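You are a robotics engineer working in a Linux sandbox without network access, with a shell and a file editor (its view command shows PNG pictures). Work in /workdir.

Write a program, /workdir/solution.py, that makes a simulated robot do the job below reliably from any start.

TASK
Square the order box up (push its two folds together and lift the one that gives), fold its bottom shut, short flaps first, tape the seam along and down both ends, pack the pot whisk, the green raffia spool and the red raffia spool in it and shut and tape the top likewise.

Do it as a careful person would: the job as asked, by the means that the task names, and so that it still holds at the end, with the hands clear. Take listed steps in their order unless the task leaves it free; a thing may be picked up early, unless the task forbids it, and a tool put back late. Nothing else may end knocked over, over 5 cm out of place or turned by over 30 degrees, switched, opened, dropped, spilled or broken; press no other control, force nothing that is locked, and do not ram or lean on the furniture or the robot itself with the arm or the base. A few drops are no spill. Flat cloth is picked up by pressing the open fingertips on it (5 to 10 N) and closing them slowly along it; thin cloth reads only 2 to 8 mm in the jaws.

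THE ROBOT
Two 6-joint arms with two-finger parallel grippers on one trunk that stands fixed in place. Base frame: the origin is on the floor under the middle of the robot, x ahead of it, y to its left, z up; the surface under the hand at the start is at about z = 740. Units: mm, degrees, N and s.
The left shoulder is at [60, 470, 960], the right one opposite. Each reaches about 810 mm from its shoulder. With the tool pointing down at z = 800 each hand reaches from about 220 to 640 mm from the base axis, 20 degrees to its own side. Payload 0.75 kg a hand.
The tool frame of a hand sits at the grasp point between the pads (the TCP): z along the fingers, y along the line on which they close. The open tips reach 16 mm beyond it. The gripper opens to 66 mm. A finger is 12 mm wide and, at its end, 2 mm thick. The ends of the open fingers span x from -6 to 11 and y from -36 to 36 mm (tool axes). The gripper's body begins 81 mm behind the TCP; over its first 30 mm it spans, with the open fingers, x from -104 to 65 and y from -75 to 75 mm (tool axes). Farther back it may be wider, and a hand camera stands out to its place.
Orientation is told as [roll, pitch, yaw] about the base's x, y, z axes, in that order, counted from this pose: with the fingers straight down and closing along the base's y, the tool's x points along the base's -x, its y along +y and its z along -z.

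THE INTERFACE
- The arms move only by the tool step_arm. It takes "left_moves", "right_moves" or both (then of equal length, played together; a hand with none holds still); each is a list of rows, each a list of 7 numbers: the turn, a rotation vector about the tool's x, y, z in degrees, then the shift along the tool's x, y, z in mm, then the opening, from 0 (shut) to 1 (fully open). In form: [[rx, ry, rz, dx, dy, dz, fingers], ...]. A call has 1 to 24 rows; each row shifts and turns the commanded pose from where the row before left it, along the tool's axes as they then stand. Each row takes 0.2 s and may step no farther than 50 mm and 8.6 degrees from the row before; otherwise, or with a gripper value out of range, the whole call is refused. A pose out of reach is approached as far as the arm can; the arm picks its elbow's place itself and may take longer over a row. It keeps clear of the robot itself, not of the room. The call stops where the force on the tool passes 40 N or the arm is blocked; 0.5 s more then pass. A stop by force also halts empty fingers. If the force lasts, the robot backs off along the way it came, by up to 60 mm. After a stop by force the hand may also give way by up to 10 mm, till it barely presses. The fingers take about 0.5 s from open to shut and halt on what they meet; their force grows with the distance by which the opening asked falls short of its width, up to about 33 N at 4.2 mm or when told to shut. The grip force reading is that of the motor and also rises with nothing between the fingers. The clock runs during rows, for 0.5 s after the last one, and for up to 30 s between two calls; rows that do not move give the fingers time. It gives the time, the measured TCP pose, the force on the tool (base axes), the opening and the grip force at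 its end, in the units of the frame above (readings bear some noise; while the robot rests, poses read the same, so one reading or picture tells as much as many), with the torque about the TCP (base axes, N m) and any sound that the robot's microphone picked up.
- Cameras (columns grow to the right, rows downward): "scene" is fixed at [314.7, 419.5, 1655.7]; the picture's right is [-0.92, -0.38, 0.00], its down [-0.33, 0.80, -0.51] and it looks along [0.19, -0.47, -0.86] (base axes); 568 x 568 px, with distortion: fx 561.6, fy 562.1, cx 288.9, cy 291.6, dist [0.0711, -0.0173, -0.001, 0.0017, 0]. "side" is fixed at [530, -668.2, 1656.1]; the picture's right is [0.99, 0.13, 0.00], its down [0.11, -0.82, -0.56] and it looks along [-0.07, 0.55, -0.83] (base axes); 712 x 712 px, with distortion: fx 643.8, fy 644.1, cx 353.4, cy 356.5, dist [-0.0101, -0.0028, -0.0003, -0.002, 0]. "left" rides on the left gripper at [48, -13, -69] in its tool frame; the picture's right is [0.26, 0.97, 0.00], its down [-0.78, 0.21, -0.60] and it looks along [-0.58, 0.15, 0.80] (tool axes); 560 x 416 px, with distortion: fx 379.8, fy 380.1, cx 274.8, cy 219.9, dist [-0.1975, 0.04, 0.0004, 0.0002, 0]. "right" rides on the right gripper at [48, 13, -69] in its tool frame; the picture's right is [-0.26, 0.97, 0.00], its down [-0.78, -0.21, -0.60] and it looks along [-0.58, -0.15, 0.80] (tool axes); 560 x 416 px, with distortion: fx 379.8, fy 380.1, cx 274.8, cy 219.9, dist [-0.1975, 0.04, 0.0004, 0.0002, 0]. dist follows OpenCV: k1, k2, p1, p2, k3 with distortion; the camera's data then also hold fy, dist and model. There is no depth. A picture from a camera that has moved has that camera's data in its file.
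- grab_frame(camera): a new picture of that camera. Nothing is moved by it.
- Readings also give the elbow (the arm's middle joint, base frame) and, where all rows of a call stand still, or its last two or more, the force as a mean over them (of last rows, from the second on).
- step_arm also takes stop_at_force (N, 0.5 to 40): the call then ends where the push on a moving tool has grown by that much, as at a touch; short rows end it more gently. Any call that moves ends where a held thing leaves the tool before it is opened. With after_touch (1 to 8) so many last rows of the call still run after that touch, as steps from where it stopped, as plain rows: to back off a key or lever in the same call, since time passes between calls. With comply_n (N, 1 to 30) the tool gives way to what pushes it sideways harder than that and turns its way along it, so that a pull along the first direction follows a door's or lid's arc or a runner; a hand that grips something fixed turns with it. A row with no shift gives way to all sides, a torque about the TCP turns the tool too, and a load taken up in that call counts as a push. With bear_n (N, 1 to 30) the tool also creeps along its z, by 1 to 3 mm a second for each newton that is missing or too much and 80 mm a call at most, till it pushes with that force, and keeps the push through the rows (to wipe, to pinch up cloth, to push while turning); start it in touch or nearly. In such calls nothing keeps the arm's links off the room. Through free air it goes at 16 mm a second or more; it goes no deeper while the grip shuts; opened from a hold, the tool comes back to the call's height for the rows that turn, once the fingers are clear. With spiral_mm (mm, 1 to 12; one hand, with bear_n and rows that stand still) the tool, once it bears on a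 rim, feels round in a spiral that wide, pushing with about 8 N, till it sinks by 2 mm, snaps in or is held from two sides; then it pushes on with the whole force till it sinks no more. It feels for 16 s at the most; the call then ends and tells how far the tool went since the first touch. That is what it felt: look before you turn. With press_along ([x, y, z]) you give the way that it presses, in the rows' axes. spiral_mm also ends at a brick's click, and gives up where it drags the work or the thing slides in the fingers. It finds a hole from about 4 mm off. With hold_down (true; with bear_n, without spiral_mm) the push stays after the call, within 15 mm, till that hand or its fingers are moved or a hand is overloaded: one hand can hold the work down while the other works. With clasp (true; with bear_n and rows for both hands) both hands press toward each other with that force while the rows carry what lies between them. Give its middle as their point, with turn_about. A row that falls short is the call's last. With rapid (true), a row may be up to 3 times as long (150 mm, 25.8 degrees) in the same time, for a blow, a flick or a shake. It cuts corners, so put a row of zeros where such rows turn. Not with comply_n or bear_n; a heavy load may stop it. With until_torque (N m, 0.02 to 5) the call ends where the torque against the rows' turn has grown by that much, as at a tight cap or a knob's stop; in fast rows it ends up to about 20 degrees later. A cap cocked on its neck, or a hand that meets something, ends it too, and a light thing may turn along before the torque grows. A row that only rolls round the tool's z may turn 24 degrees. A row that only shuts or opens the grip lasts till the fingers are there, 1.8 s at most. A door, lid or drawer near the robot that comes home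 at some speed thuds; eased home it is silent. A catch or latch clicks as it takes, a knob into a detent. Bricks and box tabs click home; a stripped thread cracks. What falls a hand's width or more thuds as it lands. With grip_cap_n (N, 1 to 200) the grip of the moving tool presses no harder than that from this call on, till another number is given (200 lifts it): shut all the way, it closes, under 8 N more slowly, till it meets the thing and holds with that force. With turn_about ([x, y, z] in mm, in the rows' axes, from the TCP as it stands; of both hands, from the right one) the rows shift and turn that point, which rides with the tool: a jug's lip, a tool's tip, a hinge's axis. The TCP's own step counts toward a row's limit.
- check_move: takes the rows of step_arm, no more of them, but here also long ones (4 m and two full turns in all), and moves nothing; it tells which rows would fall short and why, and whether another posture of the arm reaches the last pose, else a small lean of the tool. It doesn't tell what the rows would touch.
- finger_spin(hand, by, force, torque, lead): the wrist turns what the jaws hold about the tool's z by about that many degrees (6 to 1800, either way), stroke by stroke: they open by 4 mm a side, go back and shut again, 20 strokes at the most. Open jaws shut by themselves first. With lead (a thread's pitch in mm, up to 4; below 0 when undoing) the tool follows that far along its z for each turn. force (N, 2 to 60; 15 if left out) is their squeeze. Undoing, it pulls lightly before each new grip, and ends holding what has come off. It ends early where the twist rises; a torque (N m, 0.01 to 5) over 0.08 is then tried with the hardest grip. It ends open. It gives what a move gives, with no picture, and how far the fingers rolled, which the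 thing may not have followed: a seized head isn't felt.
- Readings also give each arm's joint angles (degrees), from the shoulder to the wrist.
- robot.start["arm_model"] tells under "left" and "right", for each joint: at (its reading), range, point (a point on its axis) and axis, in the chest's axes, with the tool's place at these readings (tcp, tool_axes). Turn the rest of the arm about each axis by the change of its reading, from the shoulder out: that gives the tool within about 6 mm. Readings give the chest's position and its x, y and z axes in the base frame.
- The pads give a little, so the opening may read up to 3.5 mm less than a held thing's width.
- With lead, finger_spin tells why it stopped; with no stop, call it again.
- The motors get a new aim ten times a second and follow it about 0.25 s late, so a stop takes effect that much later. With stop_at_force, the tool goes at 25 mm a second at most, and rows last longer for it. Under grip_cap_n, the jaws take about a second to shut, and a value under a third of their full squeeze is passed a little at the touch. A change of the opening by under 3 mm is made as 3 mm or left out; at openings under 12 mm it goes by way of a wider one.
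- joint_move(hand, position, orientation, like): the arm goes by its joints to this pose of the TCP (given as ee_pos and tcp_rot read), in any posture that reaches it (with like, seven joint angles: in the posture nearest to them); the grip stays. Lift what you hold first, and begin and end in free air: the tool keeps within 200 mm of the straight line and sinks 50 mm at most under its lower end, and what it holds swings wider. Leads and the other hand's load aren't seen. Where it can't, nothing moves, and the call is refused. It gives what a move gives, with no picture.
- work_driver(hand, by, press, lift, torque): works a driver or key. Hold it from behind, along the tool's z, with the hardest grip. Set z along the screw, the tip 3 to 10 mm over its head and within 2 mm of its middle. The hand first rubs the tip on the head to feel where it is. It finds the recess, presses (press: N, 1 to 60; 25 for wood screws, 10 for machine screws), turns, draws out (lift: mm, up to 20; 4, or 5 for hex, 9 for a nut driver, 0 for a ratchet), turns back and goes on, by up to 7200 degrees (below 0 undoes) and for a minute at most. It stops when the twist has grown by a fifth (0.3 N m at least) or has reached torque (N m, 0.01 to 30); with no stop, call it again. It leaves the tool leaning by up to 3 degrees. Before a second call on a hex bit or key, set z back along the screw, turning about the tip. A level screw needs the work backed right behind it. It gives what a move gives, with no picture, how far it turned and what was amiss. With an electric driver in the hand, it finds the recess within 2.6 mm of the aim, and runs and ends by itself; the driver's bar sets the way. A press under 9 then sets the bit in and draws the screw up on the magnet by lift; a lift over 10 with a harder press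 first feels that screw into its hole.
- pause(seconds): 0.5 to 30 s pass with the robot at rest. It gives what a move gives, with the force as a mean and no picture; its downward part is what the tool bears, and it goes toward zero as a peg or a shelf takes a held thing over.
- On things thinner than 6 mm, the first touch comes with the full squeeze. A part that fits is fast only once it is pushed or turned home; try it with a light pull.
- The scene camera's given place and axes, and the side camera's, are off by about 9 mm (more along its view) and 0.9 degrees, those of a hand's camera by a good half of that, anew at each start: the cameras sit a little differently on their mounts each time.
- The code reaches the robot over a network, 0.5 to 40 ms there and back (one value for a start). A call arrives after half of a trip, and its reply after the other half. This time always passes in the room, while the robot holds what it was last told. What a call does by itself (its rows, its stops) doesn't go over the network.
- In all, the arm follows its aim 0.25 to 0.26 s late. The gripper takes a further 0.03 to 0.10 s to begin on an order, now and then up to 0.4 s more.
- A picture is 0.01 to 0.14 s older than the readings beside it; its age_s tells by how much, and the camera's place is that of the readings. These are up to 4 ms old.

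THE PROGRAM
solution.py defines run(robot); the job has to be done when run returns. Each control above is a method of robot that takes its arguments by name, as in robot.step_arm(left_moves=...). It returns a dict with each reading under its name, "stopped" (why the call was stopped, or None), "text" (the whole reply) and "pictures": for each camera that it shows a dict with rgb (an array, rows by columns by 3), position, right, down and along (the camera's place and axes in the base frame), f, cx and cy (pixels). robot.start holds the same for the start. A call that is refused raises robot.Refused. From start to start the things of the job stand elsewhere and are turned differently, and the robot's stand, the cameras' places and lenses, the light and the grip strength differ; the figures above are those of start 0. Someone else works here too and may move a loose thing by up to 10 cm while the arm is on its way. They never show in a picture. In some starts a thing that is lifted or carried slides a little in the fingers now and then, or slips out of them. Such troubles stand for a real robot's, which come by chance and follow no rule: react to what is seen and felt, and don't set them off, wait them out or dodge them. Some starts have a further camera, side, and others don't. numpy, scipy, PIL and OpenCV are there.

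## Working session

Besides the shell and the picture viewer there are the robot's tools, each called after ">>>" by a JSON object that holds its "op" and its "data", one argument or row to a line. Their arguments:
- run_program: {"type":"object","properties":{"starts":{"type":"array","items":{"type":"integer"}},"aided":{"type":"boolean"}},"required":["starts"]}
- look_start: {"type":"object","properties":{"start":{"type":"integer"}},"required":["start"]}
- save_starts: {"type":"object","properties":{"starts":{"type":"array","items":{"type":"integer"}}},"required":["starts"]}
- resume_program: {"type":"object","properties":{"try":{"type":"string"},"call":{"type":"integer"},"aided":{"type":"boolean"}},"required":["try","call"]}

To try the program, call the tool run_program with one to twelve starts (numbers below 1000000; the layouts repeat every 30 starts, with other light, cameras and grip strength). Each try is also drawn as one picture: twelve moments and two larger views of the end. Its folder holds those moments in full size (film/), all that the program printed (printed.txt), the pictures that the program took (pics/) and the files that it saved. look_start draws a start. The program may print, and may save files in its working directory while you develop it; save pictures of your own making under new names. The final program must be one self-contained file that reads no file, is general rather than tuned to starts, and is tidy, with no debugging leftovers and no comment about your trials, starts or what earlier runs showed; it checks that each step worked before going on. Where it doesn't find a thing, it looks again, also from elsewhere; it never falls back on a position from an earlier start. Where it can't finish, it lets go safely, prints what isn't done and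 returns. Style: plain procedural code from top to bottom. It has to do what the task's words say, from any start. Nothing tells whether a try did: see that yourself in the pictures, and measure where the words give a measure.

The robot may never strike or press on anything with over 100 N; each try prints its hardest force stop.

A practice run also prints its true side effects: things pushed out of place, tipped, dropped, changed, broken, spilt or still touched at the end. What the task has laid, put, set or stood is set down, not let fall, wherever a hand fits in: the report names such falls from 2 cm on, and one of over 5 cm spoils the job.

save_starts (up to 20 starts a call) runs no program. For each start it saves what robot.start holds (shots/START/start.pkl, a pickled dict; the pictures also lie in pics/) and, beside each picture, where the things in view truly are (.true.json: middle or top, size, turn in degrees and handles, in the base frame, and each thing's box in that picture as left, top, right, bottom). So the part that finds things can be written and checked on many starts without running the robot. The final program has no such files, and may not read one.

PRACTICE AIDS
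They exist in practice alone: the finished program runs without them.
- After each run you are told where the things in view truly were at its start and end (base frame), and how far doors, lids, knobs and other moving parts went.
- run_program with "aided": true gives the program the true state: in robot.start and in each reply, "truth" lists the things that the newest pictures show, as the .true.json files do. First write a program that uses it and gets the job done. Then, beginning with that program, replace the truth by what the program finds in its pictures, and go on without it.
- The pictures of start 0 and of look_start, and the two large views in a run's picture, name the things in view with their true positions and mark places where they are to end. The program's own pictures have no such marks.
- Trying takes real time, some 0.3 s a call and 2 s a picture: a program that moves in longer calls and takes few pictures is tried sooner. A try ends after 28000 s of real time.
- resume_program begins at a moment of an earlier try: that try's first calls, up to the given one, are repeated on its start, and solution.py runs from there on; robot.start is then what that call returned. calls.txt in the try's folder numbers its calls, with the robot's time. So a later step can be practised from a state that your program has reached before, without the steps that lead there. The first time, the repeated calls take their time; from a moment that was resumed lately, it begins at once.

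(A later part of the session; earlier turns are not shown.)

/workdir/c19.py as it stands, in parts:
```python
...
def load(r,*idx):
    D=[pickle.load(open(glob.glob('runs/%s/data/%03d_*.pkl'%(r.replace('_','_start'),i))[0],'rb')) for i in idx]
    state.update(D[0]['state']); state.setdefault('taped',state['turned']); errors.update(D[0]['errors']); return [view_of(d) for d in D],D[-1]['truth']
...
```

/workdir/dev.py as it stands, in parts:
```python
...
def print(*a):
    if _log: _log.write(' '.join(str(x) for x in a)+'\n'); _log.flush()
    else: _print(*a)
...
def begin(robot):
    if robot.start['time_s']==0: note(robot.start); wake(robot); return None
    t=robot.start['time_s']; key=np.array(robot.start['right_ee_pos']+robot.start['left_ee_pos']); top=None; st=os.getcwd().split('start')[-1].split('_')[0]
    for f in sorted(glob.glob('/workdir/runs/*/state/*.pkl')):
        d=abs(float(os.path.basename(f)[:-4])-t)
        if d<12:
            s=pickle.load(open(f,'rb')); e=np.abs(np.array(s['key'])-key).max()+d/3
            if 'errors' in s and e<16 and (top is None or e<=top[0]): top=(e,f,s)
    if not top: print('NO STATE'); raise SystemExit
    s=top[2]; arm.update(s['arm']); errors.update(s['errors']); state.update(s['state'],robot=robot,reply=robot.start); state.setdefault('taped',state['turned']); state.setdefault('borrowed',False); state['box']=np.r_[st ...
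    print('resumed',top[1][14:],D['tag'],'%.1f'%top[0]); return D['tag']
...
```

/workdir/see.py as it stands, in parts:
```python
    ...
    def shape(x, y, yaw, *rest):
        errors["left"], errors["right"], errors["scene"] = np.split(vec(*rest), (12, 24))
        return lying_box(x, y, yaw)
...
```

View /workdir/v/a.png

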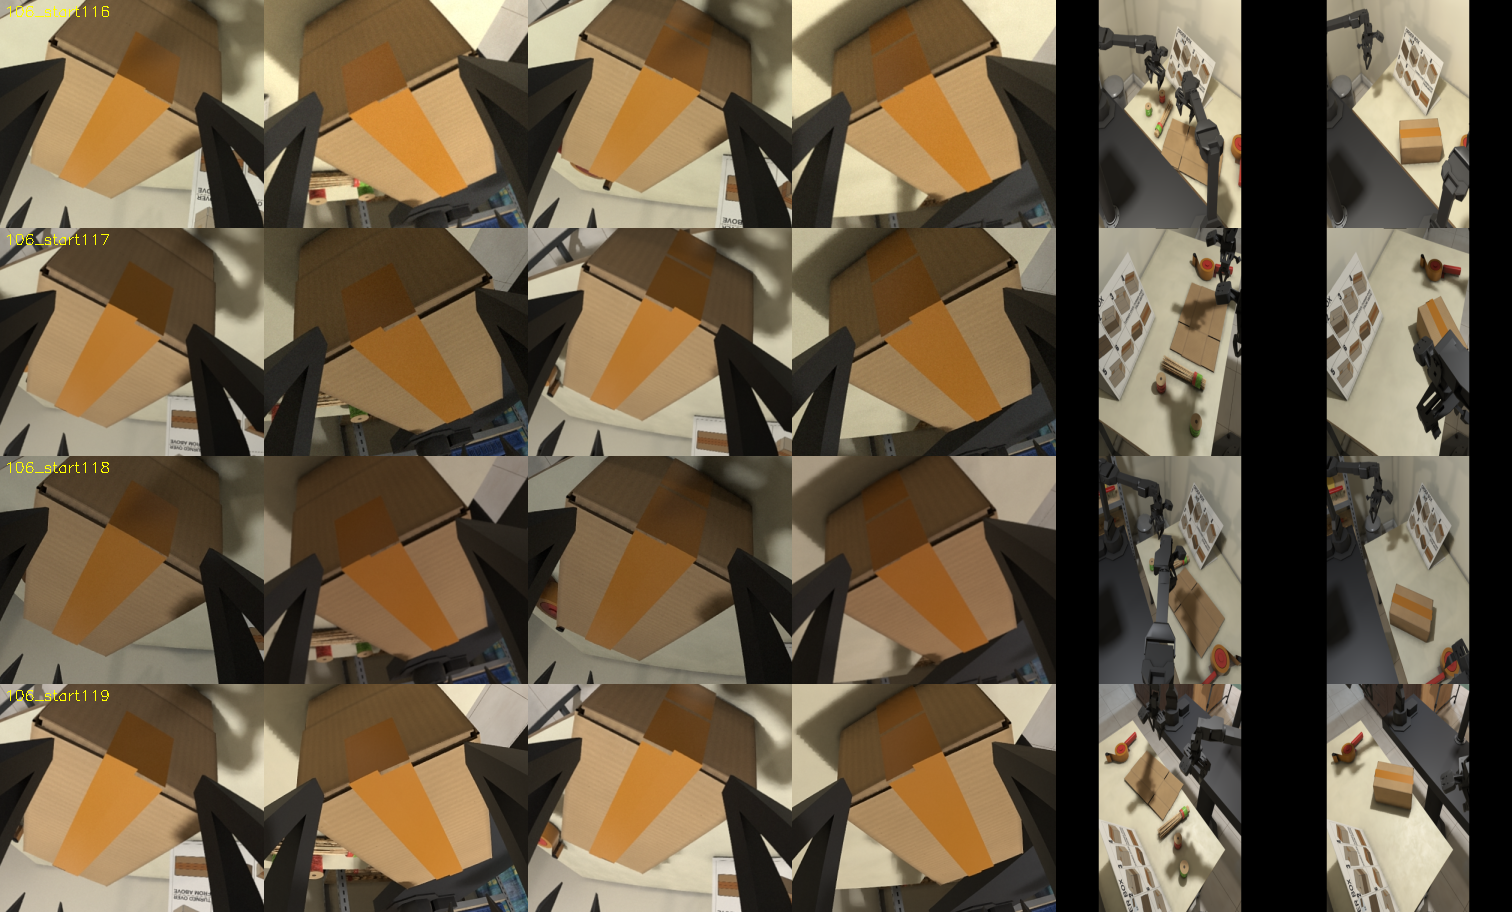

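```bash
cd /workdir && cat > P <<'EOF'
#!/usr/bin/env python3
# P cols width run_start:idx,idx,fN ... -> v/a.png (program pictures; fN = film frame)
import sys,glob,cv2,numpy as np
n,w=int(sys.argv[1]),int(sys.argv[2]); ims=[]
for a in sys.argv[3:]:
    r,ids=a.split(':'); d='/workdir/runs/'+r.replace('_','_start')
    for i in ids.split(','):
        f=sorted(glob.glob(d+'/film/*.png'))[int(i[1:])] if i[0]=='f' else glob.glob(d+'/pics/%03d_*.png'%int(i))[0]
        im=cv2.imread(f); h=int(w*.76); k=min(w/im.shape[1],h/im.shape[0]); im=cv2.resize(im,None,fx=k,fy=k,interpolation=cv2.INTER_AREA)[:h,:w]
        c=np.zeros((h,w,3),np.uint8); c[:im.shape[0],:im.shape[1]]=im; cv2.putText(c,r[4:]+' '+f.split('/')[-1][:-4],(4,14),0,.5,(0,255,255),1); ims.append(c)
ims+=[ims[0]*0]*(-len(ims)%n)
cv2.imwrite('/workdir/v/a.png',np.vstack([np.hstack(ims[i:i+n]) for i in range(0,len(ims),n)]))
EOF
chmod +x P; ls runs/106_start116/pics | grep png | tail -32 | tr '\n' ' '; sed -n '385,410p' runs/106_start119/calls.txt | tr '\n' ';'; ./P 4 360 106_119:222,224,234,239,429,431,440,442,448,450,467,496
```

```text
366_scene.png 367_left.png 368_right.png 372_left.png 374_left.png 389_scene.png 390_left.png 391_right.png 395_left.png 397_left.png 422_scene.png 423_left.png 424_right.png 434_scene.png 435_left.png 436_right.png 456_scene.png 457_right.png 458_left.png 462_right.png 464_right.png 472_left.png 477_left.png 485_left.png 487_left.png 489_left.png 520_right.png 523_scene.png 524_left.png 525_right.png 528_left.png 529_right.png 385 677.7 s grab_frame;386 677.8 s grab_frame;387 677.9 s grab_frame;388 680.8 s step_arm;389 683.8 s step_arm;390 685.7 s step_arm;391 685.7 s grab_frame;392 687.1 s step_arm;393 687.1 s grab_frame;394 687.9 s step_arm;395 688.6 s step_arm;396 689.4 s step_arm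;397 690.7 s step_arm;398 691.8 s step_arm;399 695.6 s step_arm;400 696.6 s step_arm;401 700.4 s step_arm;402 700.4 s grab_frame;403 703.3 s step_arm;404 703.3 s grab_frame;405 703.4 s grab_frame;406 703.5 s grab_frame;407 706.5 s step_arm;408 711.3 s step_arm;409 713.7 s step_arm;410 713.7 s grab_frame;
```

View /workdir/v/a.png

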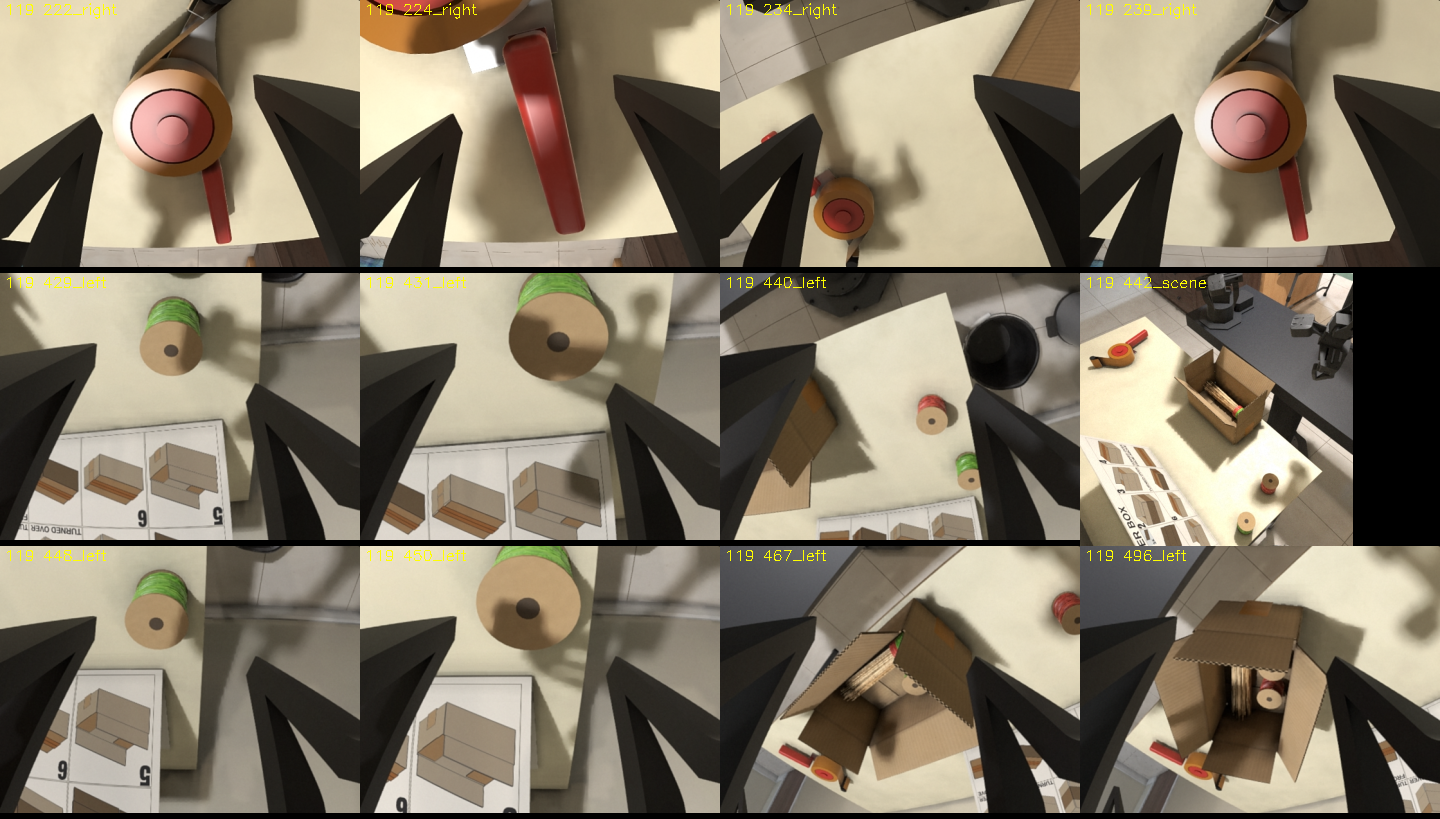

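```bash
cd /workdir && python3 - <<'EOF'
s=open('E').read()
s=s.replace("""    row=np.hstack(ims+[cv2.resize(x,(228,228),interpolation=cv2.INTER_AREA) for x in (s,f)])""",
"""    T=[i for i in sorted(P) if 'scene' in P[i] and 'left' in P.get(i+1,'') and 'right' in P.get(i+2,'')]
    L=[i for i in sorted(P) if i>250 and 'left' in P[i] and 'left' in P.get(i+2,'')+P.get(i+3,'') and i-1 not in P and any(0<i-t<12 for t in T)]
    k=[t for t in T if L and t>L[-1]][:1]; ins=cv2.resize(cv2.imread(P[k[0]+1])[60:400,110:450],(228,228),interpolation=cv2.INTER_AREA) if k else np.zeros((228,228,3),np.uint8)
    row=np.hstack(ims+[ins]+[cv2.resize(x[:,x.shape[1]//2-x.shape[0]//2:x.shape[1]//2+x.shape[0]//2],(228,228),interpolation=cv2.INTER_AREA) for x in (s,f)])""")
s=s.replace("(264,228)","(220,228)").replace("(228,264,3)","(228,220,3)")
open('E','w').write(s)
EOF
./E 106; python3 -c "
import cv2;a=cv2.imread('/workdir/v/a.png');cv2.imwrite('/workdir/v/a.png',a[:,880:])"
```

```text
(no output)
```

View /workdir/v/a.png

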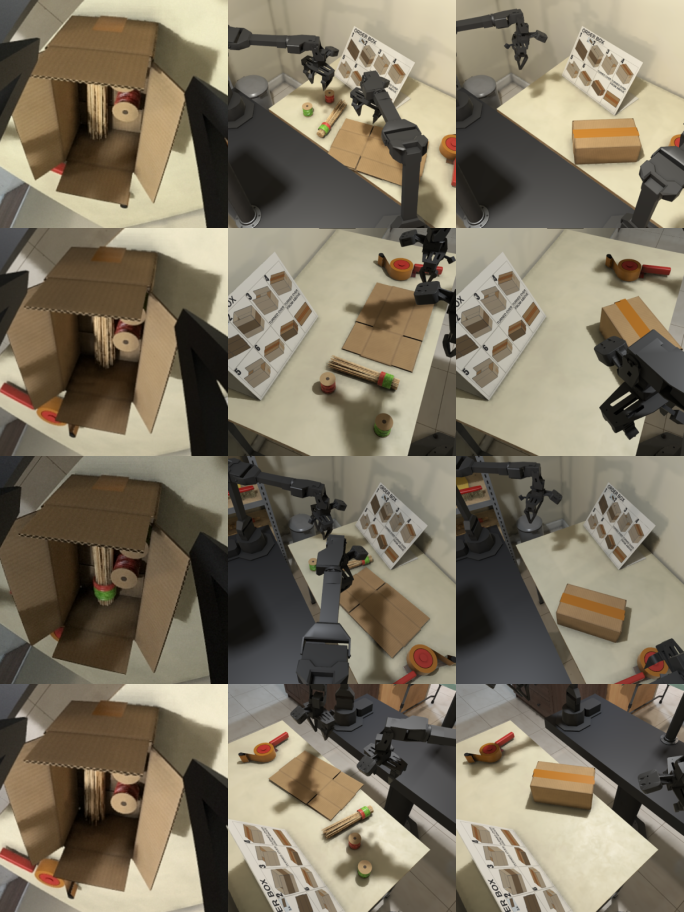

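>>> {"op": "run_program", "data": {
  "starts": [120,121,122,123,124,125]
}}

```text
start 120: the program ran to its end; ended at 929 s after 500 calls; force stops 0; side effects: green raffia spool was let fall 3 cm into its place; picture: runs/107_start120/film.png
truly, at the start (base frame, mm): order box middle [511.0, -188.0, 742.0], turned -96.0 degrees; pot whisk middle [432.0, 15.0, 764.0], turned -86.0 degrees; order box inside top [457.0, -182.0, 818.0], turned -96.0 degrees; green raffia spool middle [552.0, 115.0, 768.0], turned -164.0 degrees; red raffia spool middle [372.0, 189.0, 768.0], turned 163.0 degrees; order box left bottom flap middle [423.0, -116.0, 748.0], turned to 0.0 degrees (shut 90.0, open 0.0); order box front bottom flap middle [413.0, -178.0, 742.0], turned to 0.0 degrees (shut 90.0, open 0.0); order box back bottom flap middle [397.0, -327.0, 751.0], turned to 0.0 degrees (shut 90.0, open 0.0); order box left wall middle [518.0, -126.0, 748.0], turned to 2.0 degrees (shut 90.0, open 0.0); order box back wall middle [495.0, -337.0, 751.0], turned to 178.0 degrees (shut 90.0, open 0.0); order box left top flap middle [612.0, -136.0, 748.0], turned to 0.0 degrees (shut 90.0, open 0.0); order box front top flap middle [609.0, -199.0, 742.0], turned to 0.0 degrees (shut 90.0, open 0.0)
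truly, at the end (base frame, mm): order box middle [434.0, -87.0, 802.0], turned -49.0 degrees; pot whisk middle [373.0, -156.0, 771.0], turned -136.0 degrees; order box inside top [376.0, -138.0, 748.0], turned -49.0 degrees; green raffia spool middle [382.0, -72.0, 774.0], turned -102.0 degrees; red raffia spool middle [425.0, -142.0, 772.0], turned -125.0 degrees; order box back top flap middle [351.0, -168.0, 863.0], turned to 90.1 degrees (shut 90.0, open 0.0); order box back wall middle [322.0, -193.0, 802.0], turned to 92.6 degrees (shut 90.0, open 0.0); order box left top flap middle [312.0, -63.0, 858.0], turned to 91.4 degrees (shut 90.0, open 0.0); order box left wall middle [286.0, -36.0, 802.0], turned to 87.4 degrees (shut 90.0, open 0.0); red tape gun middle [599.0, -586.0, 769.0], turned 23.0 degrees; order box front top flap middle [405.0, -112.0, 863.0], turned to 90.3 degrees (shut 90.0, open 0.0)
truly, parts that move: order box left bottom flap turns from 90 (shut) to 0 (open) degrees: 0 at the start, -11.3 to 155 on the way, 89.7 at the end; order box front bottom flap turns from 90 (shut) to 0 (open) degrees: 0 at the start, 0 to 90.4 on the way, 90 at the end; order box back bottom flap turns from 90 (shut) to 0 (open) degrees: 0 at the start, -15.5 to 90.4 on the way, 90 at the end; order box left wall turns from 90 (shut) to 0 (open) degrees: 2 at the start, 2 to 135 on the way, 87.4 at the end; order box back wall turns from 90 (shut) to 0 (open) degrees: 178 at the start, 45 to 178 on the way, 92.6 at the end; order box left top flap turns from 90 (shut) to 0 (open) degrees: 0 at the start, -12.5 to 153.7 on the way, 91.4 at the end; order box front top flap turns from 90 (shut) to 0 (open) degrees: 0 at the start, -69 to 90.4 on the way, 90.3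 at the end; order box back top flap turns from 90 (shut) to 0 (open) degrees: 0 at the start, -64.8 to 90.3 on the way, 90.1 at the end
Done: squaring the box up
Done: shutting and taping its bottom
Done: packing the pot whisk
Done: packing the green raffia spool
Done: packing the red raffia spool
Done: shutting and taping its top

start 121: the program ran to its end; ended at 2 s after 2 calls; force stops 0; side effects: none; picture: runs/107_start121/film.png
truly, at the start (base frame, mm): order box middle [440.0, 24.0, 742.0], turned -73.0 degrees; pot whisk middle [502.0, 256.0, 764.0], turned -90.0 degrees; order box inside top [388.0, 9.0, 818.0], turned -73.0 degrees; green raffia spool middle [316.0, 254.0, 768.0], turned 142.0 degrees; red raffia spool middle [427.0, 340.0, 768.0], turned 110.0 degrees; order box front bottom flap middle [345.0, -4.0, 742.0], turned to 0.0 degrees (shut 90.0, open 0.0); order box left bottom flap middle [331.0, 57.0, 748.0], turned to 0.0 degrees (shut 90.0, open 0.0); order box left wall middle [422.0, 84.0, 748.0], turned to 2.0 degrees (shut 90.0, open 0.0); order box back bottom flap middle [388.0, -148.0, 751.0], turned to 0.0 degrees (shut 90.0, open 0.0); order box back wall middle [483.0, -119.0, 751.0], turned to 178.0 degrees (shut 90.0, open 0.0); order box front top flap middle [534.0, 53.0, 742.0], turned to 0.0 degrees (shut 90.0, open 0.0); order box left top flap middle [513.0, 112.0, 748.0], turned to 0.0 degrees (shut 90.0, open 0.0); order box right bottom flap middle [410.0, -207.0, 744.0], turned to -0.0 degrees (shut 90.0, open 0.0); order box right wall middle [501.0, -179.0, 744.0], turned to 2.0 degrees (shut 90.0, open 0.0); order box back top flap middle [578.0, -91.0, 751.0], turned to 0.0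 degrees (shut 90.0, open 0.0); order box right top flap middle [592.0, -152.0, 744.0], turned to -0.0 degrees (shut 90.0, open 0.0)
truly, at the end (base frame, mm): order box middle [440.0, 24.0, 742.0], turned -73.0 degrees; pot whisk middle [502.0, 256.0, 764.0], turned -90.0 degrees; order box inside top [388.0, 9.0, 818.0], turned -73.0 degrees; green raffia spool middle [316.0, 254.0, 768.0], turned 142.0 degrees; red raffia spool middle [427.0, 340.0, 768.0], turned 110.0 degrees; order box front bottom flap middle [345.0, -4.0, 742.0], turned to 0.0 degrees (shut 90.0, open 0.0); order box left bottom flap middle [331.0, 57.0, 748.0], turned to 0.0 degrees (shut 90.0, open 0.0); order box left wall middle [422.0, 84.0, 748.0], turned to 2.0 degrees (shut 90.0, open 0.0); order box back bottom flap middle [388.0, -148.0, 751.0], turned to 0.0 degrees (shut 90.0, open 0.0); order box back wall middle [483.0, -119.0, 751.0], turned to 178.0 degrees (shut 90.0, open 0.0); order box front top flap middle [534.0, 53.0, 742.0], turned to 0.0 degrees (shut 90.0, open 0.0); order box left top flap middle [513.0, 112.0, 748.0], turned to 0.0 degrees (shut 90.0, open 0.0); order box right bottom flap middle [410.0, -207.0, 744.0], turned to -0.0 degrees (shut 90.0, open 0.0); order box right wall middle [501.0, -179.0, 744.0], turned to 2.0 degrees (shut 90.0, open 0.0); order box back top flap middle [578.0, -91.0, 751.0], turned to 0.0 degrees (shut 90.0, open 0.0); order box right top flap middle [592.0, -152.0, 744.0], turned to -0.0 degrees (shut 90.0, open 0.0)
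truly, parts that move: order box front bottom flap turns from 90 (shut) to 0 (open) degrees: 0 at the start, 0 to 0 on the way, 0 at the end; order box left bottom flap turns from 90 (shut) to 0 (open) degrees: 0 at the start, 0 to 0 on the way, 0 at the end; order box left wall turns from 90 (shut) to 0 (open) degrees: 2 at the start, 2 to 2 on the way, 2 at the end; order box back bottom flap turns from 90 (shut) to 0 (open) degrees: 0 at the start, 0 to 0 on the way, 0 at the end; order box back wall turns from 90 (shut) to 0 (open) degrees: 178 at the start, 178 to 178 on the way, 178 at the end; order box front top flap turns from 90 (shut) to 0 (open) degrees: 0 at the start, 0 to 0 on the way, 0 at the end; order box left top flap turns from 90 (shut) to 0 (open) degrees: 0 at the start, 0 to 0 on the way, 0 at the end; order box right bottom flap turns from 90 (shut) to 0 (open) degrees: -0 at the start, -0 to -0 on the way, -0 at the end
Stopped: no smooth way for the arm. Not done: squaring the box up, shutting and taping its bottom, packing the pot whisk, packing the green raffia spool, packing the red raffia spool, shutting and taping its top.
let_go: no smooth way for the arm
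let_go: no smooth way for the arm
let_go: no smooth way for the arm
The hands may not be clear: the hands can't be got clear.

start 122: the program ran to its end; ended at 932 s after 511 calls; force stops 0; side effects: none; picture: runs/107_start122/film.png
truly, at the start (base frame, mm): order box middle [439.0, -193.0, 742.0], turned -98.0 degrees; pot whisk middle [381.0, 177.0, 764.0], turned -168.0 degrees; order box inside top [385.0, -185.0, 818.0], turned -98.0 degrees; green raffia spool middle [577.0, 145.0, 768.0], turned 142.0 degrees; red raffia spool middle [285.0, 51.0, 768.0], turned 89.0 degrees; order box left bottom flap middle [354.0, -117.0, 748.0], turned to 0.0 degrees (shut 90.0, open 0.0); order box front bottom flap middle [341.0, -179.0, 742.0], turned to 0.0 degrees (shut 90.0, open 0.0); order box left wall middle [448.0, -131.0, 748.0], turned to 2.0 degrees (shut 90.0, open 0.0); order box back bottom flap middle [320.0, -327.0, 751.0], turned to 0.0 degrees (shut 90.0, open 0.0); order box back wall middle [418.0, -341.0, 751.0], turned to 178.0 degrees (shut 90.0, open 0.0); order box left top flap middle [542.0, -144.0, 748.0], turned to 0.0 degrees (shut 90.0, open 0.0); order box front top flap middle [537.0, -206.0, 742.0], turned to 0.0 degrees (shut 90.0, open 0.0); order box right bottom flap middle [315.0, -390.0, 744.0], turned to -0.0 degrees (shut 90.0, open 0.0); order box right wall middle [409.0, -403.0, 744.0], turned to 2.0 degrees (shut 90.0, open 0.0); order box back top flap middle [516.0, -355.0, 751.0], turned to 0.0 degrees (shut 90.0, open 0.0); order box right top flap middle [503.0, -416.0, 744.0], turned to -0.0 degrees (shut 90.0, open 0.0)
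truly, at the end (base frame, mm): order box middle [444.0, -86.0, 802.0], turned -47.0 degrees; pot whisk middle [382.0, -165.0, 772.0], turned -136.0 degrees; order box inside top [388.0, -138.0, 748.0], turned -47.0 degrees; green raffia spool middle [383.0, -83.0, 774.0], turned -162.0 degrees; red raffia spool middle [430.0, -143.0, 772.0], turned 152.0 degrees; red tape gun middle [423.0, -610.0, 769.0], turned 16.0 degrees; order box right top flap middle [457.0, -215.0, 859.0], turned to 90.1 degrees (shut 90.0, open 0.0); order box back top flap middle [363.0, -168.0, 863.0], turned to 89.4 degrees (shut 90.0, open 0.0); order box right wall middle [484.0, -242.0, 802.0], turned to 87.6 degrees (shut 90.0, open 0.0); order box back wall middle [335.0, -194.0, 802.0], turned to 92.4 degrees (shut 90.0, open 0.0); order box left top flap middle [322.0, -64.0, 858.0], turned to 91.3 degrees (shut 90.0, open 0.0); order box left wall middle [295.0, -37.0, 802.0], turned to 87.6 degrees (shut 90.0, open 0.0); order box front top flap middle [416.0, -112.0, 863.0], turned to 90.3 degrees (shut 90.0, open 0.0)
truly, parts that move: order box left bottom flap turns from 90 (shut) to 0 (open) degrees: 0 at the start, -11.1 to 155.8 on the way, 89.7 at the end; order box front bottom flap turns from 90 (shut) to 0 (open) degrees: 0 at the start, 0 to 90.4 on the way, 90 at the end; order box left wall turns from 90 (shut) to 0 (open) degrees: 2 at the start, 2 to 135 on the way, 87.6 at the end; order box back bottom flap turns from 90 (shut) to 0 (open) degrees: 0 at the start, -15.2 to 90.4 on the way, 90 at the end; order box back wall turns from 90 (shut) to 0 (open) degrees: 178 at the start, 45 to 178 on the way, 92.4 at the end; order box left top flap turns from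 90 (shut) to 0 (open) degrees: 0 at the start, -12.6 to 153.6 on the way, 91.3 at the end; order box front top flap turns from 90 (shut) to 0 (open) degrees: 0 at the start, -67.2 to 90.4 on the way, 90.3 at the end; order box right bottom flap turns from 90 (shut) to 0 (open) degrees: -0 at the start, -11.6 to 156.9 on the way, 89.7 at the end
Done: squaring the box up
Done: shutting and taping its bottom
Done: packing the pot whisk
Done: packing the green raffia spool
Done: packing the red raffia spool
Done: shutting and taping its top

start 123: the program ran to its end; ended at 545 s after 286 calls; force stops 0; side effects: none; picture: runs/107_start123/film.png
truly, at the start (base frame, mm): order box middle [455.0, -102.0, 742.0], turned -116.0 degrees; pot whisk middle [297.0, 252.0, 764.0], turned -175.0 degrees; order box inside top [405.0, -78.0, 818.0], turned -116.0 degrees; green raffia spool middle [457.0, 136.0, 768.0], turned 3.0 degrees; red raffia spool middle [433.0, 234.0, 768.0], turned 152.0 degrees; order box front bottom flap middle [365.0, -59.0, 742.0], turned to 0.0 degrees (shut 90.0, open 0.0); order box back bottom flap middle [301.0, -194.0, 751.0], turned to 0.0 degrees (shut 90.0, open 0.0); order box left bottom flap middle [396.0, -4.0, 748.0], turned to 0.0 degrees (shut 90.0, open 0.0); order box right bottom flap middle [277.0, -253.0, 744.0], turned to -0.0 degrees (shut 90.0, open 0.0); order box back wall middle [390.0, -237.0, 751.0], turned to 178.0 degrees (shut 90.0, open 0.0); order box left wall middle [482.0, -45.0, 748.0], turned to 2.0 degrees (shut 90.0, open 0.0); order box right wall middle [363.0, -294.0, 744.0], turned to 2.0 degrees (shut 90.0, open 0.0); order box front top flap middle [544.0, -145.0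, 742.0], turned to 0.0 degrees (shut 90.0, open 0.0); order box back top flap middle [479.0, -280.0, 751.0], turned to 0.0 degrees (shut 90.0, open 0.0); order box left top flap middle [567.0, -87.0, 748.0], turned to 0.0 degrees (shut 90.0, open 0.0); order box right top flap middle [448.0, -335.0, 744.0], turned to -0.0 degrees (shut 90.0, open 0.0)
truly, at the end (base frame, mm): order box middle [570.0, -174.0, 742.0], turned -78.0 degrees; pot whisk middle [454.0, 205.0, 765.0], turned -89.0 degrees; order box inside top [516.0, -185.0, 818.0], turned -78.0 degrees; green raffia spool middle [496.0, 281.0, 768.0], turned 4.0 degrees; red raffia spool middle [394.0, 286.0, 768.0], turned 152.0 degrees; order box back bottom flap middle [479.0, -196.0, 876.0], turned to 29.7 degrees (shut 90.0, open 0.0); order box right bottom flap middle [505.0, -331.0, 818.0], turned to 0.1 degrees (shut 90.0, open 0.0); order box back wall middle [571.0, -177.0, 895.0], turned to 91.5 degrees (shut 90.0, open 0.0); order box left bottom flap middle [449.0, -57.0, 819.0], turned to -1.0 degrees (shut 90.0, open 0.0); order box right wall middle [598.0, -312.0, 819.0], turned to 88.5 degrees (shut 90.0, open 0.0); order box front bottom flap middle [473.0, -193.0, 742.0], turned to 0.9 degrees (shut 90.0, open 0.0); red tape gun middle [501.0, -443.0, 769.0], turned 6.0 degrees; order box left wall middle [542.0, -39.0, 819.0], turned to 88.5 degrees (shut 90.0, open 0.0); order box back top flap middle [667.0, -157.0, 895.0], turned to 0.0 degrees (shut 90.0, open 0.0)
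truly, parts that move: order box front bottom flap turns from 90 (shut) to 0 (open) degrees: 0 at the start, 0 to 2.3 on the way, 0.9 at the end; order box back bottom flap turns from 90 (shut) to 0 (open) degrees: 0 at the start, 0 to 60.4 on the way, 29.7 at the end; order box left bottom flap turns from 90 (shut) to 0 (open) degrees: 0 at the start, -1 to 0 on the way, -1 at the end; order box right bottom flap turns from 90 (shut) to 0 (open) degrees: -0 at the start, -0 to 0.1 on the way, 0.1 at the end; order box back wall turns from 90 (shut) to 0 (open) degrees: 178 at the start, 45 to 178 on the way, 91.5 at the end; order box left wall turns from 90 (shut) to 0 (open) degrees: 2 at the start, 2 to 135 on the way, 88.5 at the end; order box right wall turns from 90 (shut) to 0 (open) degrees: 2 at the start, 2 to 135 on the way, 88.5 at the end; order box front top flap turns from 90 (shut) to 0 (open) degrees: 0 at the start, -1.4 to 5.7 on the way, 0 at the end
carry: the fingers have missed the red raffia spool
Done: squaring the box up
stand_up: the fingers have missed the flap
stand_up: the fingers have missed the flap
stand_up: the fingers have missed the flap
stand_up: the fingers have missed the flap
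Stopped: stand_up has not worked. Not done: shutting and taping its bottom, packing the pot whisk, packing the green raffia spool, packing the red raffia spool, shutting and taping its top.

start 124: the program ran to its end; ended at 1204 s after 635 calls; force stops 0; side effects: none; picture: runs/107_start124/film.png
truly, at the start (base frame, mm): order box middle [452.0, -71.0, 742.0], turned -98.0 degrees; pot whisk middle [396.0, 185.0, 764.0], turned 110.0 degrees; order box inside top [398.0, -63.0, 818.0], turned -98.0 degrees; green raffia spool middle [489.0, 318.0, 768.0], turned -18.0 degrees; red raffia spool middle [603.0, 228.0, 768.0], turned -92.0 degrees; order box front bottom flap middle [354.0, -57.0, 742.0], turned to 0.0 degrees (shut 90.0, open 0.0); order box left bottom flap middle [367.0, 4.0, 748.0], turned to 0.0 degrees (shut 90.0, open 0.0); order box left wall middle [461.0, -9.0, 748.0], turned to 2.0 degrees (shut 90.0, open 0.0); order box back bottom flap middle [333.0, -206.0, 751.0], turned to 0.0 degrees (shut 90.0, open 0.0); order box back wall middle [431.0, -220.0, 751.0], turned to 178.0 degrees (shut 90.0, open 0.0); order box left top flap middle [555.0, -22.0, 748.0], turned to 0.0 degrees (shut 90.0, open 0.0); order box front top flap middle [550.0, -85.0, 742.0], turned to 0.0 degrees (shut 90.0, open 0.0); order box right bottom flap middle [328.0, -268.0, 744.0], turned to -0.0 degrees (shut 90.0, open 0.0); order box right wall middle [422.0, -282.0, 744.0], turned to 2.0 degrees (shut 90.0, open 0.0); order box back top flap middle [529.0, -233.0, 751.0], turned to 0.0 degrees (shut 90.0, open 0.0); order box right top flap middle [516.0, -295.0, 744.0], turned to -0.0 degrees (shut 90.0, open 0.0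)
truly, at the end (base frame, mm): order box middle [442.0, -84.0, 802.0], turned -48.0 degrees; pot whisk middle [383.0, -160.0, 772.0], turned 43.0 degrees; order box inside top [385.0, -135.0, 748.0], turned -48.0 degrees; green raffia spool middle [386.0, -68.0, 774.0], turned 39.0 degrees; red raffia spool middle [438.0, -125.0, 771.0], turned -24.0 degrees; order box right top flap middle [454.0, -214.0, 859.0], turned to 90.0 degrees (shut 90.0, open 0.0); order box back top flap middle [361.0, -166.0, 863.0], turned to 90.1 degrees (shut 90.0, open 0.0); order box right wall middle [481.0, -241.0, 802.0], turned to 87.5 degrees (shut 90.0, open 0.0); order box back wall middle [333.0, -192.0, 802.0], turned to 92.5 degrees (shut 90.0, open 0.0); red tape gun middle [562.0, -451.0, 769.0], turned -8.0 degrees; order box left top flap middle [320.0, -62.0, 859.0], turned to 90.0 degrees (shut 90.0, open 0.0); order box left wall middle [293.0, -35.0, 802.0], turned to 87.5 degrees (shut 90.0, open 0.0); order box front top flap middle [414.0, -109.0, 863.0], turned to 90.3 degrees (shut 90.0, open 0.0)
truly, parts that move: order box front bottom flap turns from 90 (shut) to 0 (open) degrees: 0 at the start, 0 to 90.5 on the way, 90 at the end; order box left bottom flap turns from 90 (shut) to 0 (open) degrees: 0 at the start, -12.3 to 151.8 on the way, 89.7 at the end; order box left wall turns from 90 (shut) to 0 (open) degrees: 2 at the start, 2 to 135 on the way, 87.5 at the end; order box back bottom flap turns from 90 (shut) to 0 (open) degrees: 0 at the start, -14.6 to 90.4 on the way, 90 at the end; order box back wall turns from 90 (shut) to 0 (open) degrees: 178 at the start, 45 to 178 on the way, 92.5 at the end; order box left top flap turns from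 90 (shut) to 0 (open) degrees: 0 at the start, -12.6 to 149.6 on the way, 90 at the end; order box front top flap turns from 90 (shut) to 0 (open) degrees: 0 at the start, -69.1 to 90.3 on the way, 90.3 at the end; order box right bottom flap turns from 90 (shut) to 0 (open) degrees: -0 at the start, -11.8 to 157.3 on the way, 89.7 at the end
Done: squaring the box up
Done: shutting and taping its bottom
Done: packing the pot whisk
Done: packing the green raffia spool
Done: packing the red raffia spool
tape: a held thing has slipped out of the fingers
The seam is not yet taped all along.
Done: shutting and taping its top

start 125: the program ran to its end; ended at 1699 s after 925 calls; force stops 1, the hardest at 42 N; side effects: green raffia spool was let fall 2 cm into its place; picture: runs/107_start125/film.png
truly, at the start (base frame, mm): order box middle [548.0, -264.0, 742.0], turned -86.0 degrees; pot whisk middle [374.0, 51.0, 764.0], turned 25.0 degrees; order box inside top [493.0, -267.0, 818.0], turned -86.0 degrees; green raffia spool middle [505.0, 148.0, 768.0], turned -73.0 degrees; red raffia spool middle [501.0, 16.0, 768.0], turned 127.0 degrees; order box back bottom flap middle [459.0, -420.0, 751.0], turned to 0.0 degrees (shut 90.0, open 0.0); order box front bottom flap middle [449.0, -270.0, 742.0], turned to 0.0 degrees (shut 90.0, open 0.0); order box left bottom flap middle [449.0, -208.0, 748.0], turned to 0.0 degrees (shut 90.0, open 0.0); order box right bottom flap middle [467.0, -482.0, 744.0], turned to -0.0 degrees (shut 90.0, open 0.0); order box back wall middle [558.0, -413.0, 751.0], turned to 178.0 degrees (shut 90.0, open 0.0); order box left wall middle [544.0, -201.0, 748.0], turned to 2.0 degrees (shut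 90.0, open 0.0); order box right wall middle [562.0, -476.0, 744.0], turned to 2.0 degrees (shut 90.0, open 0.0); order box back top flap middle [656.0, -407.0, 751.0], turned to 0.0 degrees (shut 90.0, open 0.0); order box front top flap middle [646.0, -257.0, 742.0], turned to 0.0 degrees (shut 90.0, open 0.0); order box left top flap middle [638.0, -195.0, 748.0], turned to 0.0 degrees (shut 90.0, open 0.0); order box right top flap middle [657.0, -469.0, 744.0], turned to -0.0 degrees (shut 90.0, open 0.0)
truly, at the end (base frame, mm): order box middle [448.0, -74.0, 802.0], turned -51.0 degrees; pot whisk middle [369.0, -159.0, 772.0], turned -142.0 degrees; order box inside top [388.0, -123.0, 748.0], turned -51.0 degrees; green raffia spool middle [386.0, -78.0, 772.0], turned -10.0 degrees; red raffia spool middle [450.0, -126.0, 773.0], turned -164.0 degrees; order box right top flap middle [453.0, -203.0, 859.0], turned to 90.0 degrees (shut 90.0, open 0.0); order box back top flap middle [362.0, -151.0, 865.0], turned to 87.8 degrees (shut 90.0, open 0.0); order box right wall middle [479.0, -232.0, 802.0], turned to 88.0 degrees (shut 90.0, open 0.0); order box left top flap middle [326.0, -46.0, 859.0], turned to 90.0 degrees (shut 90.0, open 0.0); red tape gun middle [536.0, -632.0, 769.0], turned 34.0 degrees; order box left wall middle [301.0, -17.0, 802.0], turned to 88.0 degrees (shut 90.0, open 0.0); order box back wall middle [332.0, -175.0, 802.0], turned to 92.0 degrees (shut 90.0, open 0.0); order box front top flap middle [418.0, -98.0, 863.0], turned to 90.3 degrees (shut 90.0, open 0.0); order box right bottom flap middle [453.0, -203.0, 745.0], turned to 89.7 degrees (shut 90.0, open 0.0)
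truly, parts that move: order box back bottom flap turns from 90 (shut) to 0 (open) degrees: 0 at the start, -13.8 to 90.4 on the way, 90 at the end; order box front bottom flap turns from 90 (shut) to 0 (open) degrees: 0 at the start, 0 to 90.4 on the way, 90 at the end; order box left bottom flap turns from 90 (shut) to 0 (open) degrees: 0 at the start, -10.8 to 154.6 on the way, 89.7 at the end; order box right bottom flap turns from 90 (shut) to 0 (open) degrees: -0 at the start, -10.1 to 157.1 on the way, 89.7 at the end; order box back wall turns from 90 (shut) to 0 (open) degrees: 178 at the start, 45 to 178 on the way, 92 at the end; order box left wall turns from 90 (shut) to 0 (open) degrees: 2 at the start, 2 to 135 on the way, 88 at the end; order box right wall turns from 90 (shut) to 0 (open) degrees: 2 at the start, 2 to 135 on the way, 88 at the end; order box back top flap turns from 90 (shut) to 0 (open) degrees: 0 at the start, -64.5 to 90.3 on the way, 87.8 at the end
Done: squaring the box up
Done: shutting and taping its bottom
Done: packing the pot whisk
Done: packing the green raffia spool
Done: packing the red raffia spool
The seam is not yet taped all along.
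The seam is not yet taped all along.
The seam is not yet taped all along.
The seam is not yet taped all along.
Done: shutting and taping its top
```

>>> {"op": "save_starts", "data": {
  "starts": [121]
}}

```text
shots/121: start.pkl, pics/000_scene.true.json, pics/000_right.true.json, pics/000_left.true.json, pics/000_side.true.json
```

```bash
cd /workdir; cat runs/107_start121/calls.txt; ls runs/107_start123/pics | grep png | tr '\n' ' '; echo; ./E 107_120 107_122 107_124 107_125
```

```text
1 0.9 s joint_move
2 1.8 s joint_move
000_left.png 000_right.png 000_scene.png 000_side.png 005_scene.png 006_left.png 007_right.png 010_left.png 012_left.png 013_scene.png 017_left.png 019_left.png 020_scene.png 024_right.png 026_right.png 027_scene.png 031_right.png 033_right.png 034_scene.png 038_right.png 040_left.png 044_left.png 046_left.png 057_left.png 059_left.png 062_left.png 064_left.png 067_left.png 069_left.png 072_left.png 075_left.png 078_left.png 089_left.png 092_left.png 094_left.png 106_left.png 110_left.png 112_left.png 126_left.png 129_scene.png 130_left.png 131_right.png 140_scene.png 141_left.png 142_right.png 151_scene.png 152_left.png 153_right.png 161_scene.png 162_left.png 163_right.png 188_scene.png 189_left.png 190_right.png 206_scene.png 207_left.png 208_right.png 224_scene.png 225_left.png 226_right.png 240_scene.png 241_left.png 242_right.png 260_scene.png 261_left.png 262_right.png 278_scene.png 279_left.png 280_right.png 288_scene.png 289_left.png 290_right.png 298_scene.png 299_left.png 300_right.png 308_scene.png 309_left.png 310_right.png 318_scene.png 319_left.png 320_right.png 
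/workdir/runs/107_start125 [336, 580, 680, 776, 875, 969]
```

View /workdir/v/a.png

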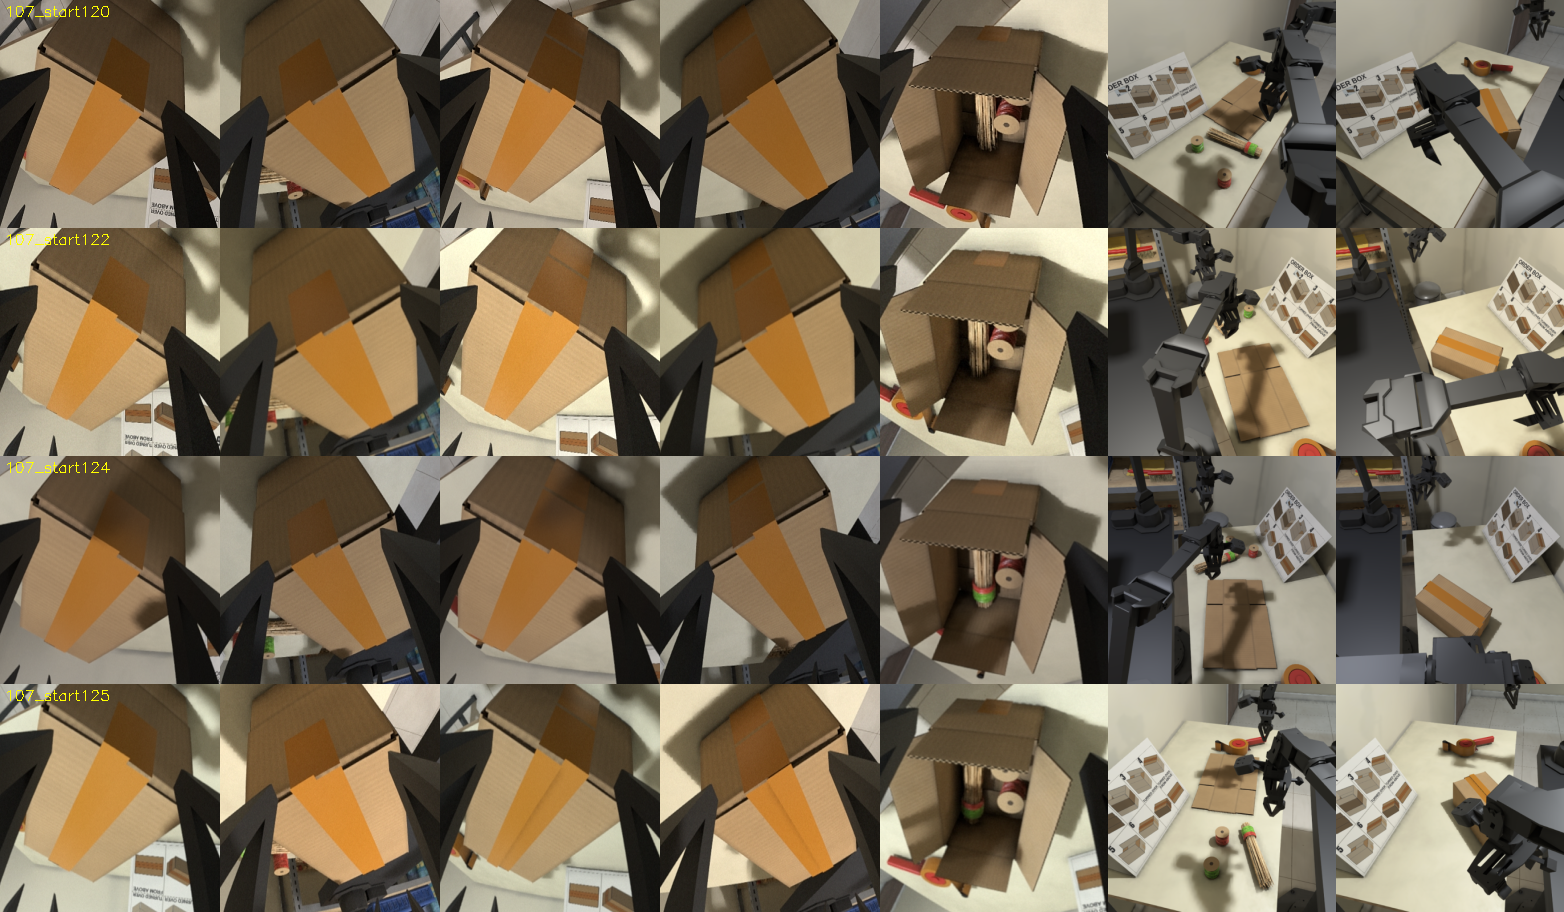

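```bash
cd /workdir && python3 - <<'EOF'
import pickle,numpy as np
s=pickle.load(open('shots/121/start.pkl','rb'))
for k in s:
    if k.startswith(('left','right')): print(k,s[k])
print(s['arm_model']['left'] if 'arm_model' in s else '')
EOF
./P 5 300 107_123:140,151,161,188,206,224,240,260,278,288,279,280,290,318,320
```

```text
left_ee_pos [461.4, 347.0, 1026.1]
left_tcp_rot [0.3, 0.9, -0.1]
left_force [0.6, 0.5, 0.7]
left_moment [0.05, 0.03, 0.0]
left_grip_width 66.0
left_gripper_force 0.1
left_joint angles [17.1, 12.6, 0.0, 80.1, 0.0, 88.3, 16.9]
left_elbow [177.9, 433.9, 1240.1]
right_ee_pos [351.9, -8.5, 974.3]
right_tcp_rot [-0.9, 0.6, 0.2]
right_force [0.7, 2.3, 0.8]
right_moment [-0.02, 0.04, 0.01]
right_grip_width 66.0
right_gripper_force 0.1
right_joint angles [57.7, 44.4, 0.0, 37.6, 0.0, 99.0, 57.4]
right_elbow [194.9, -257.0, 1132.0]
{'at': [17.08, 12.55, 0.0, 80.11, -0.05, 88.3, 16.9], 'range': [[-175.0, 175.0], [-104.0, 70.0], [0.0, 0.0], [2.0, 178.0], [-175.0, 175.0], [-105.0, 126.0], [-175.0, 175.0]], 'point': [[60.0, 470.0, -48.0], [60.0, 470.0, 0.0], [60.0, 470.0, 0.0], [177.9, 433.8, 279.9], [368.9, 375.1, 270.6], [464.4, 345.8, 265.9], [462.7, 346.4, 161.2]], 'axis': [[0.0, 0.0, -1.0], [0.2937, 0.9559, 0.0], [0.0, 0.0, 0.0], [0.2937, 0.9559, 0.0], [-0.9549, 0.2934, 0.0465], [0.2937, 0.9559, 0.0008], [0.0158, -0.0057, 0.9999]], 'slides': [False, False, False, False, False, False, False], 'tcp': [461.3, 346.9, 66.2], 'tool_axes': [[-0.9999, 0.0024, 0.015], [0.0025, 1.0, 0.0057], [-0.015, 0.0057, -0.9999]]}
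```

View /workdir/v/a.png

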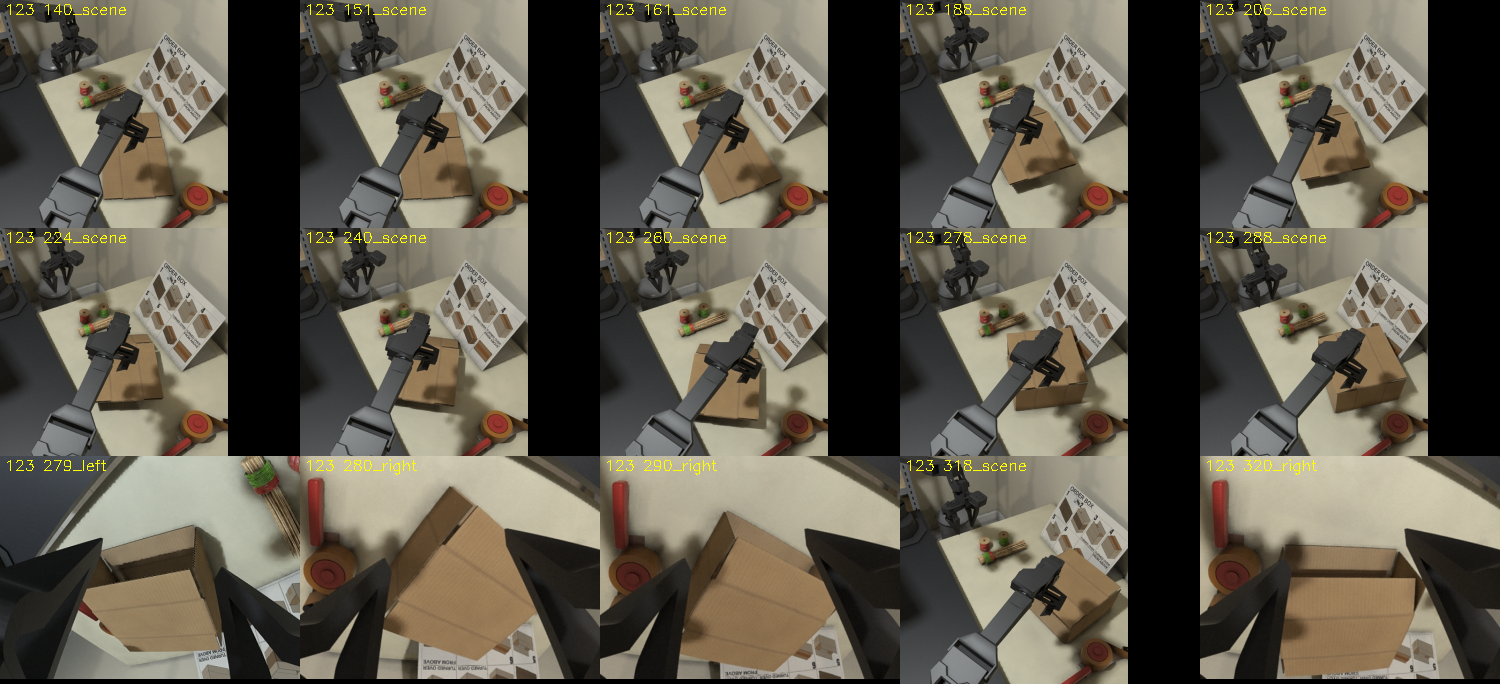

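```bash
cd /workdir && ls runs/107_start123/film; sed -n '135,185p' runs/107_start123/calls.txt | awk '{printf "%s %s %s; ",$1,$2,substr($4,1,4)}'; ./P 4 380 107_123:162,163,189,190,208,226,242,262,f5,f6,f7,f8
```

```text
00_0s.png
01_26s.png
02_66s.png
03_104s.png
04_149s.png
05_194s.png
06_229s.png
07_304s.png
08_385s.png
09_454s.png
10_506s.png
11_545s.png
135 213.0 step; 136 217.1 step; 137 217.2 grab; 138 217.3 grab; 139 217.4 grab; 140 220.4 step; 141 223.6 step; 142 224.3 step; 143 225.1 step; 144 225.8 step; 145 227.2 step; 146 228.1 step; 147 229.1 step; 148 230.0 step; 149 230.9 step; 150 231.9 step; 151 234.7 step; 152 237.1 step; 153 238.6 paus; 154 241.2 step; 155 245.4 step; 156 247.6 step; 157 251.2 step; 158 257.7 paus; 159 261.7 step; 160 265.1 step; 161 265.1 grab; 162 265.3 grab; 163 265.4 grab; 164 269.0 step; 165 272.5 step; 166 273.2 step; 167 273.9 step; 168 274.7 step; 169 276.0 step; 170 278.6 step; 171 283.7 step; 172 286.0 step; 173 289.5 step; 174 296.1 paus; 175 300.1 step; 176 303.5 step; 177 303.5 grab; 178 303.6 grab; 179 303.8 grab; 180 308.7 step; 181 312.6 step; 182 313.4 step; 183 314.1 step; 184 314.8 step; 185 316.2 step; 
```

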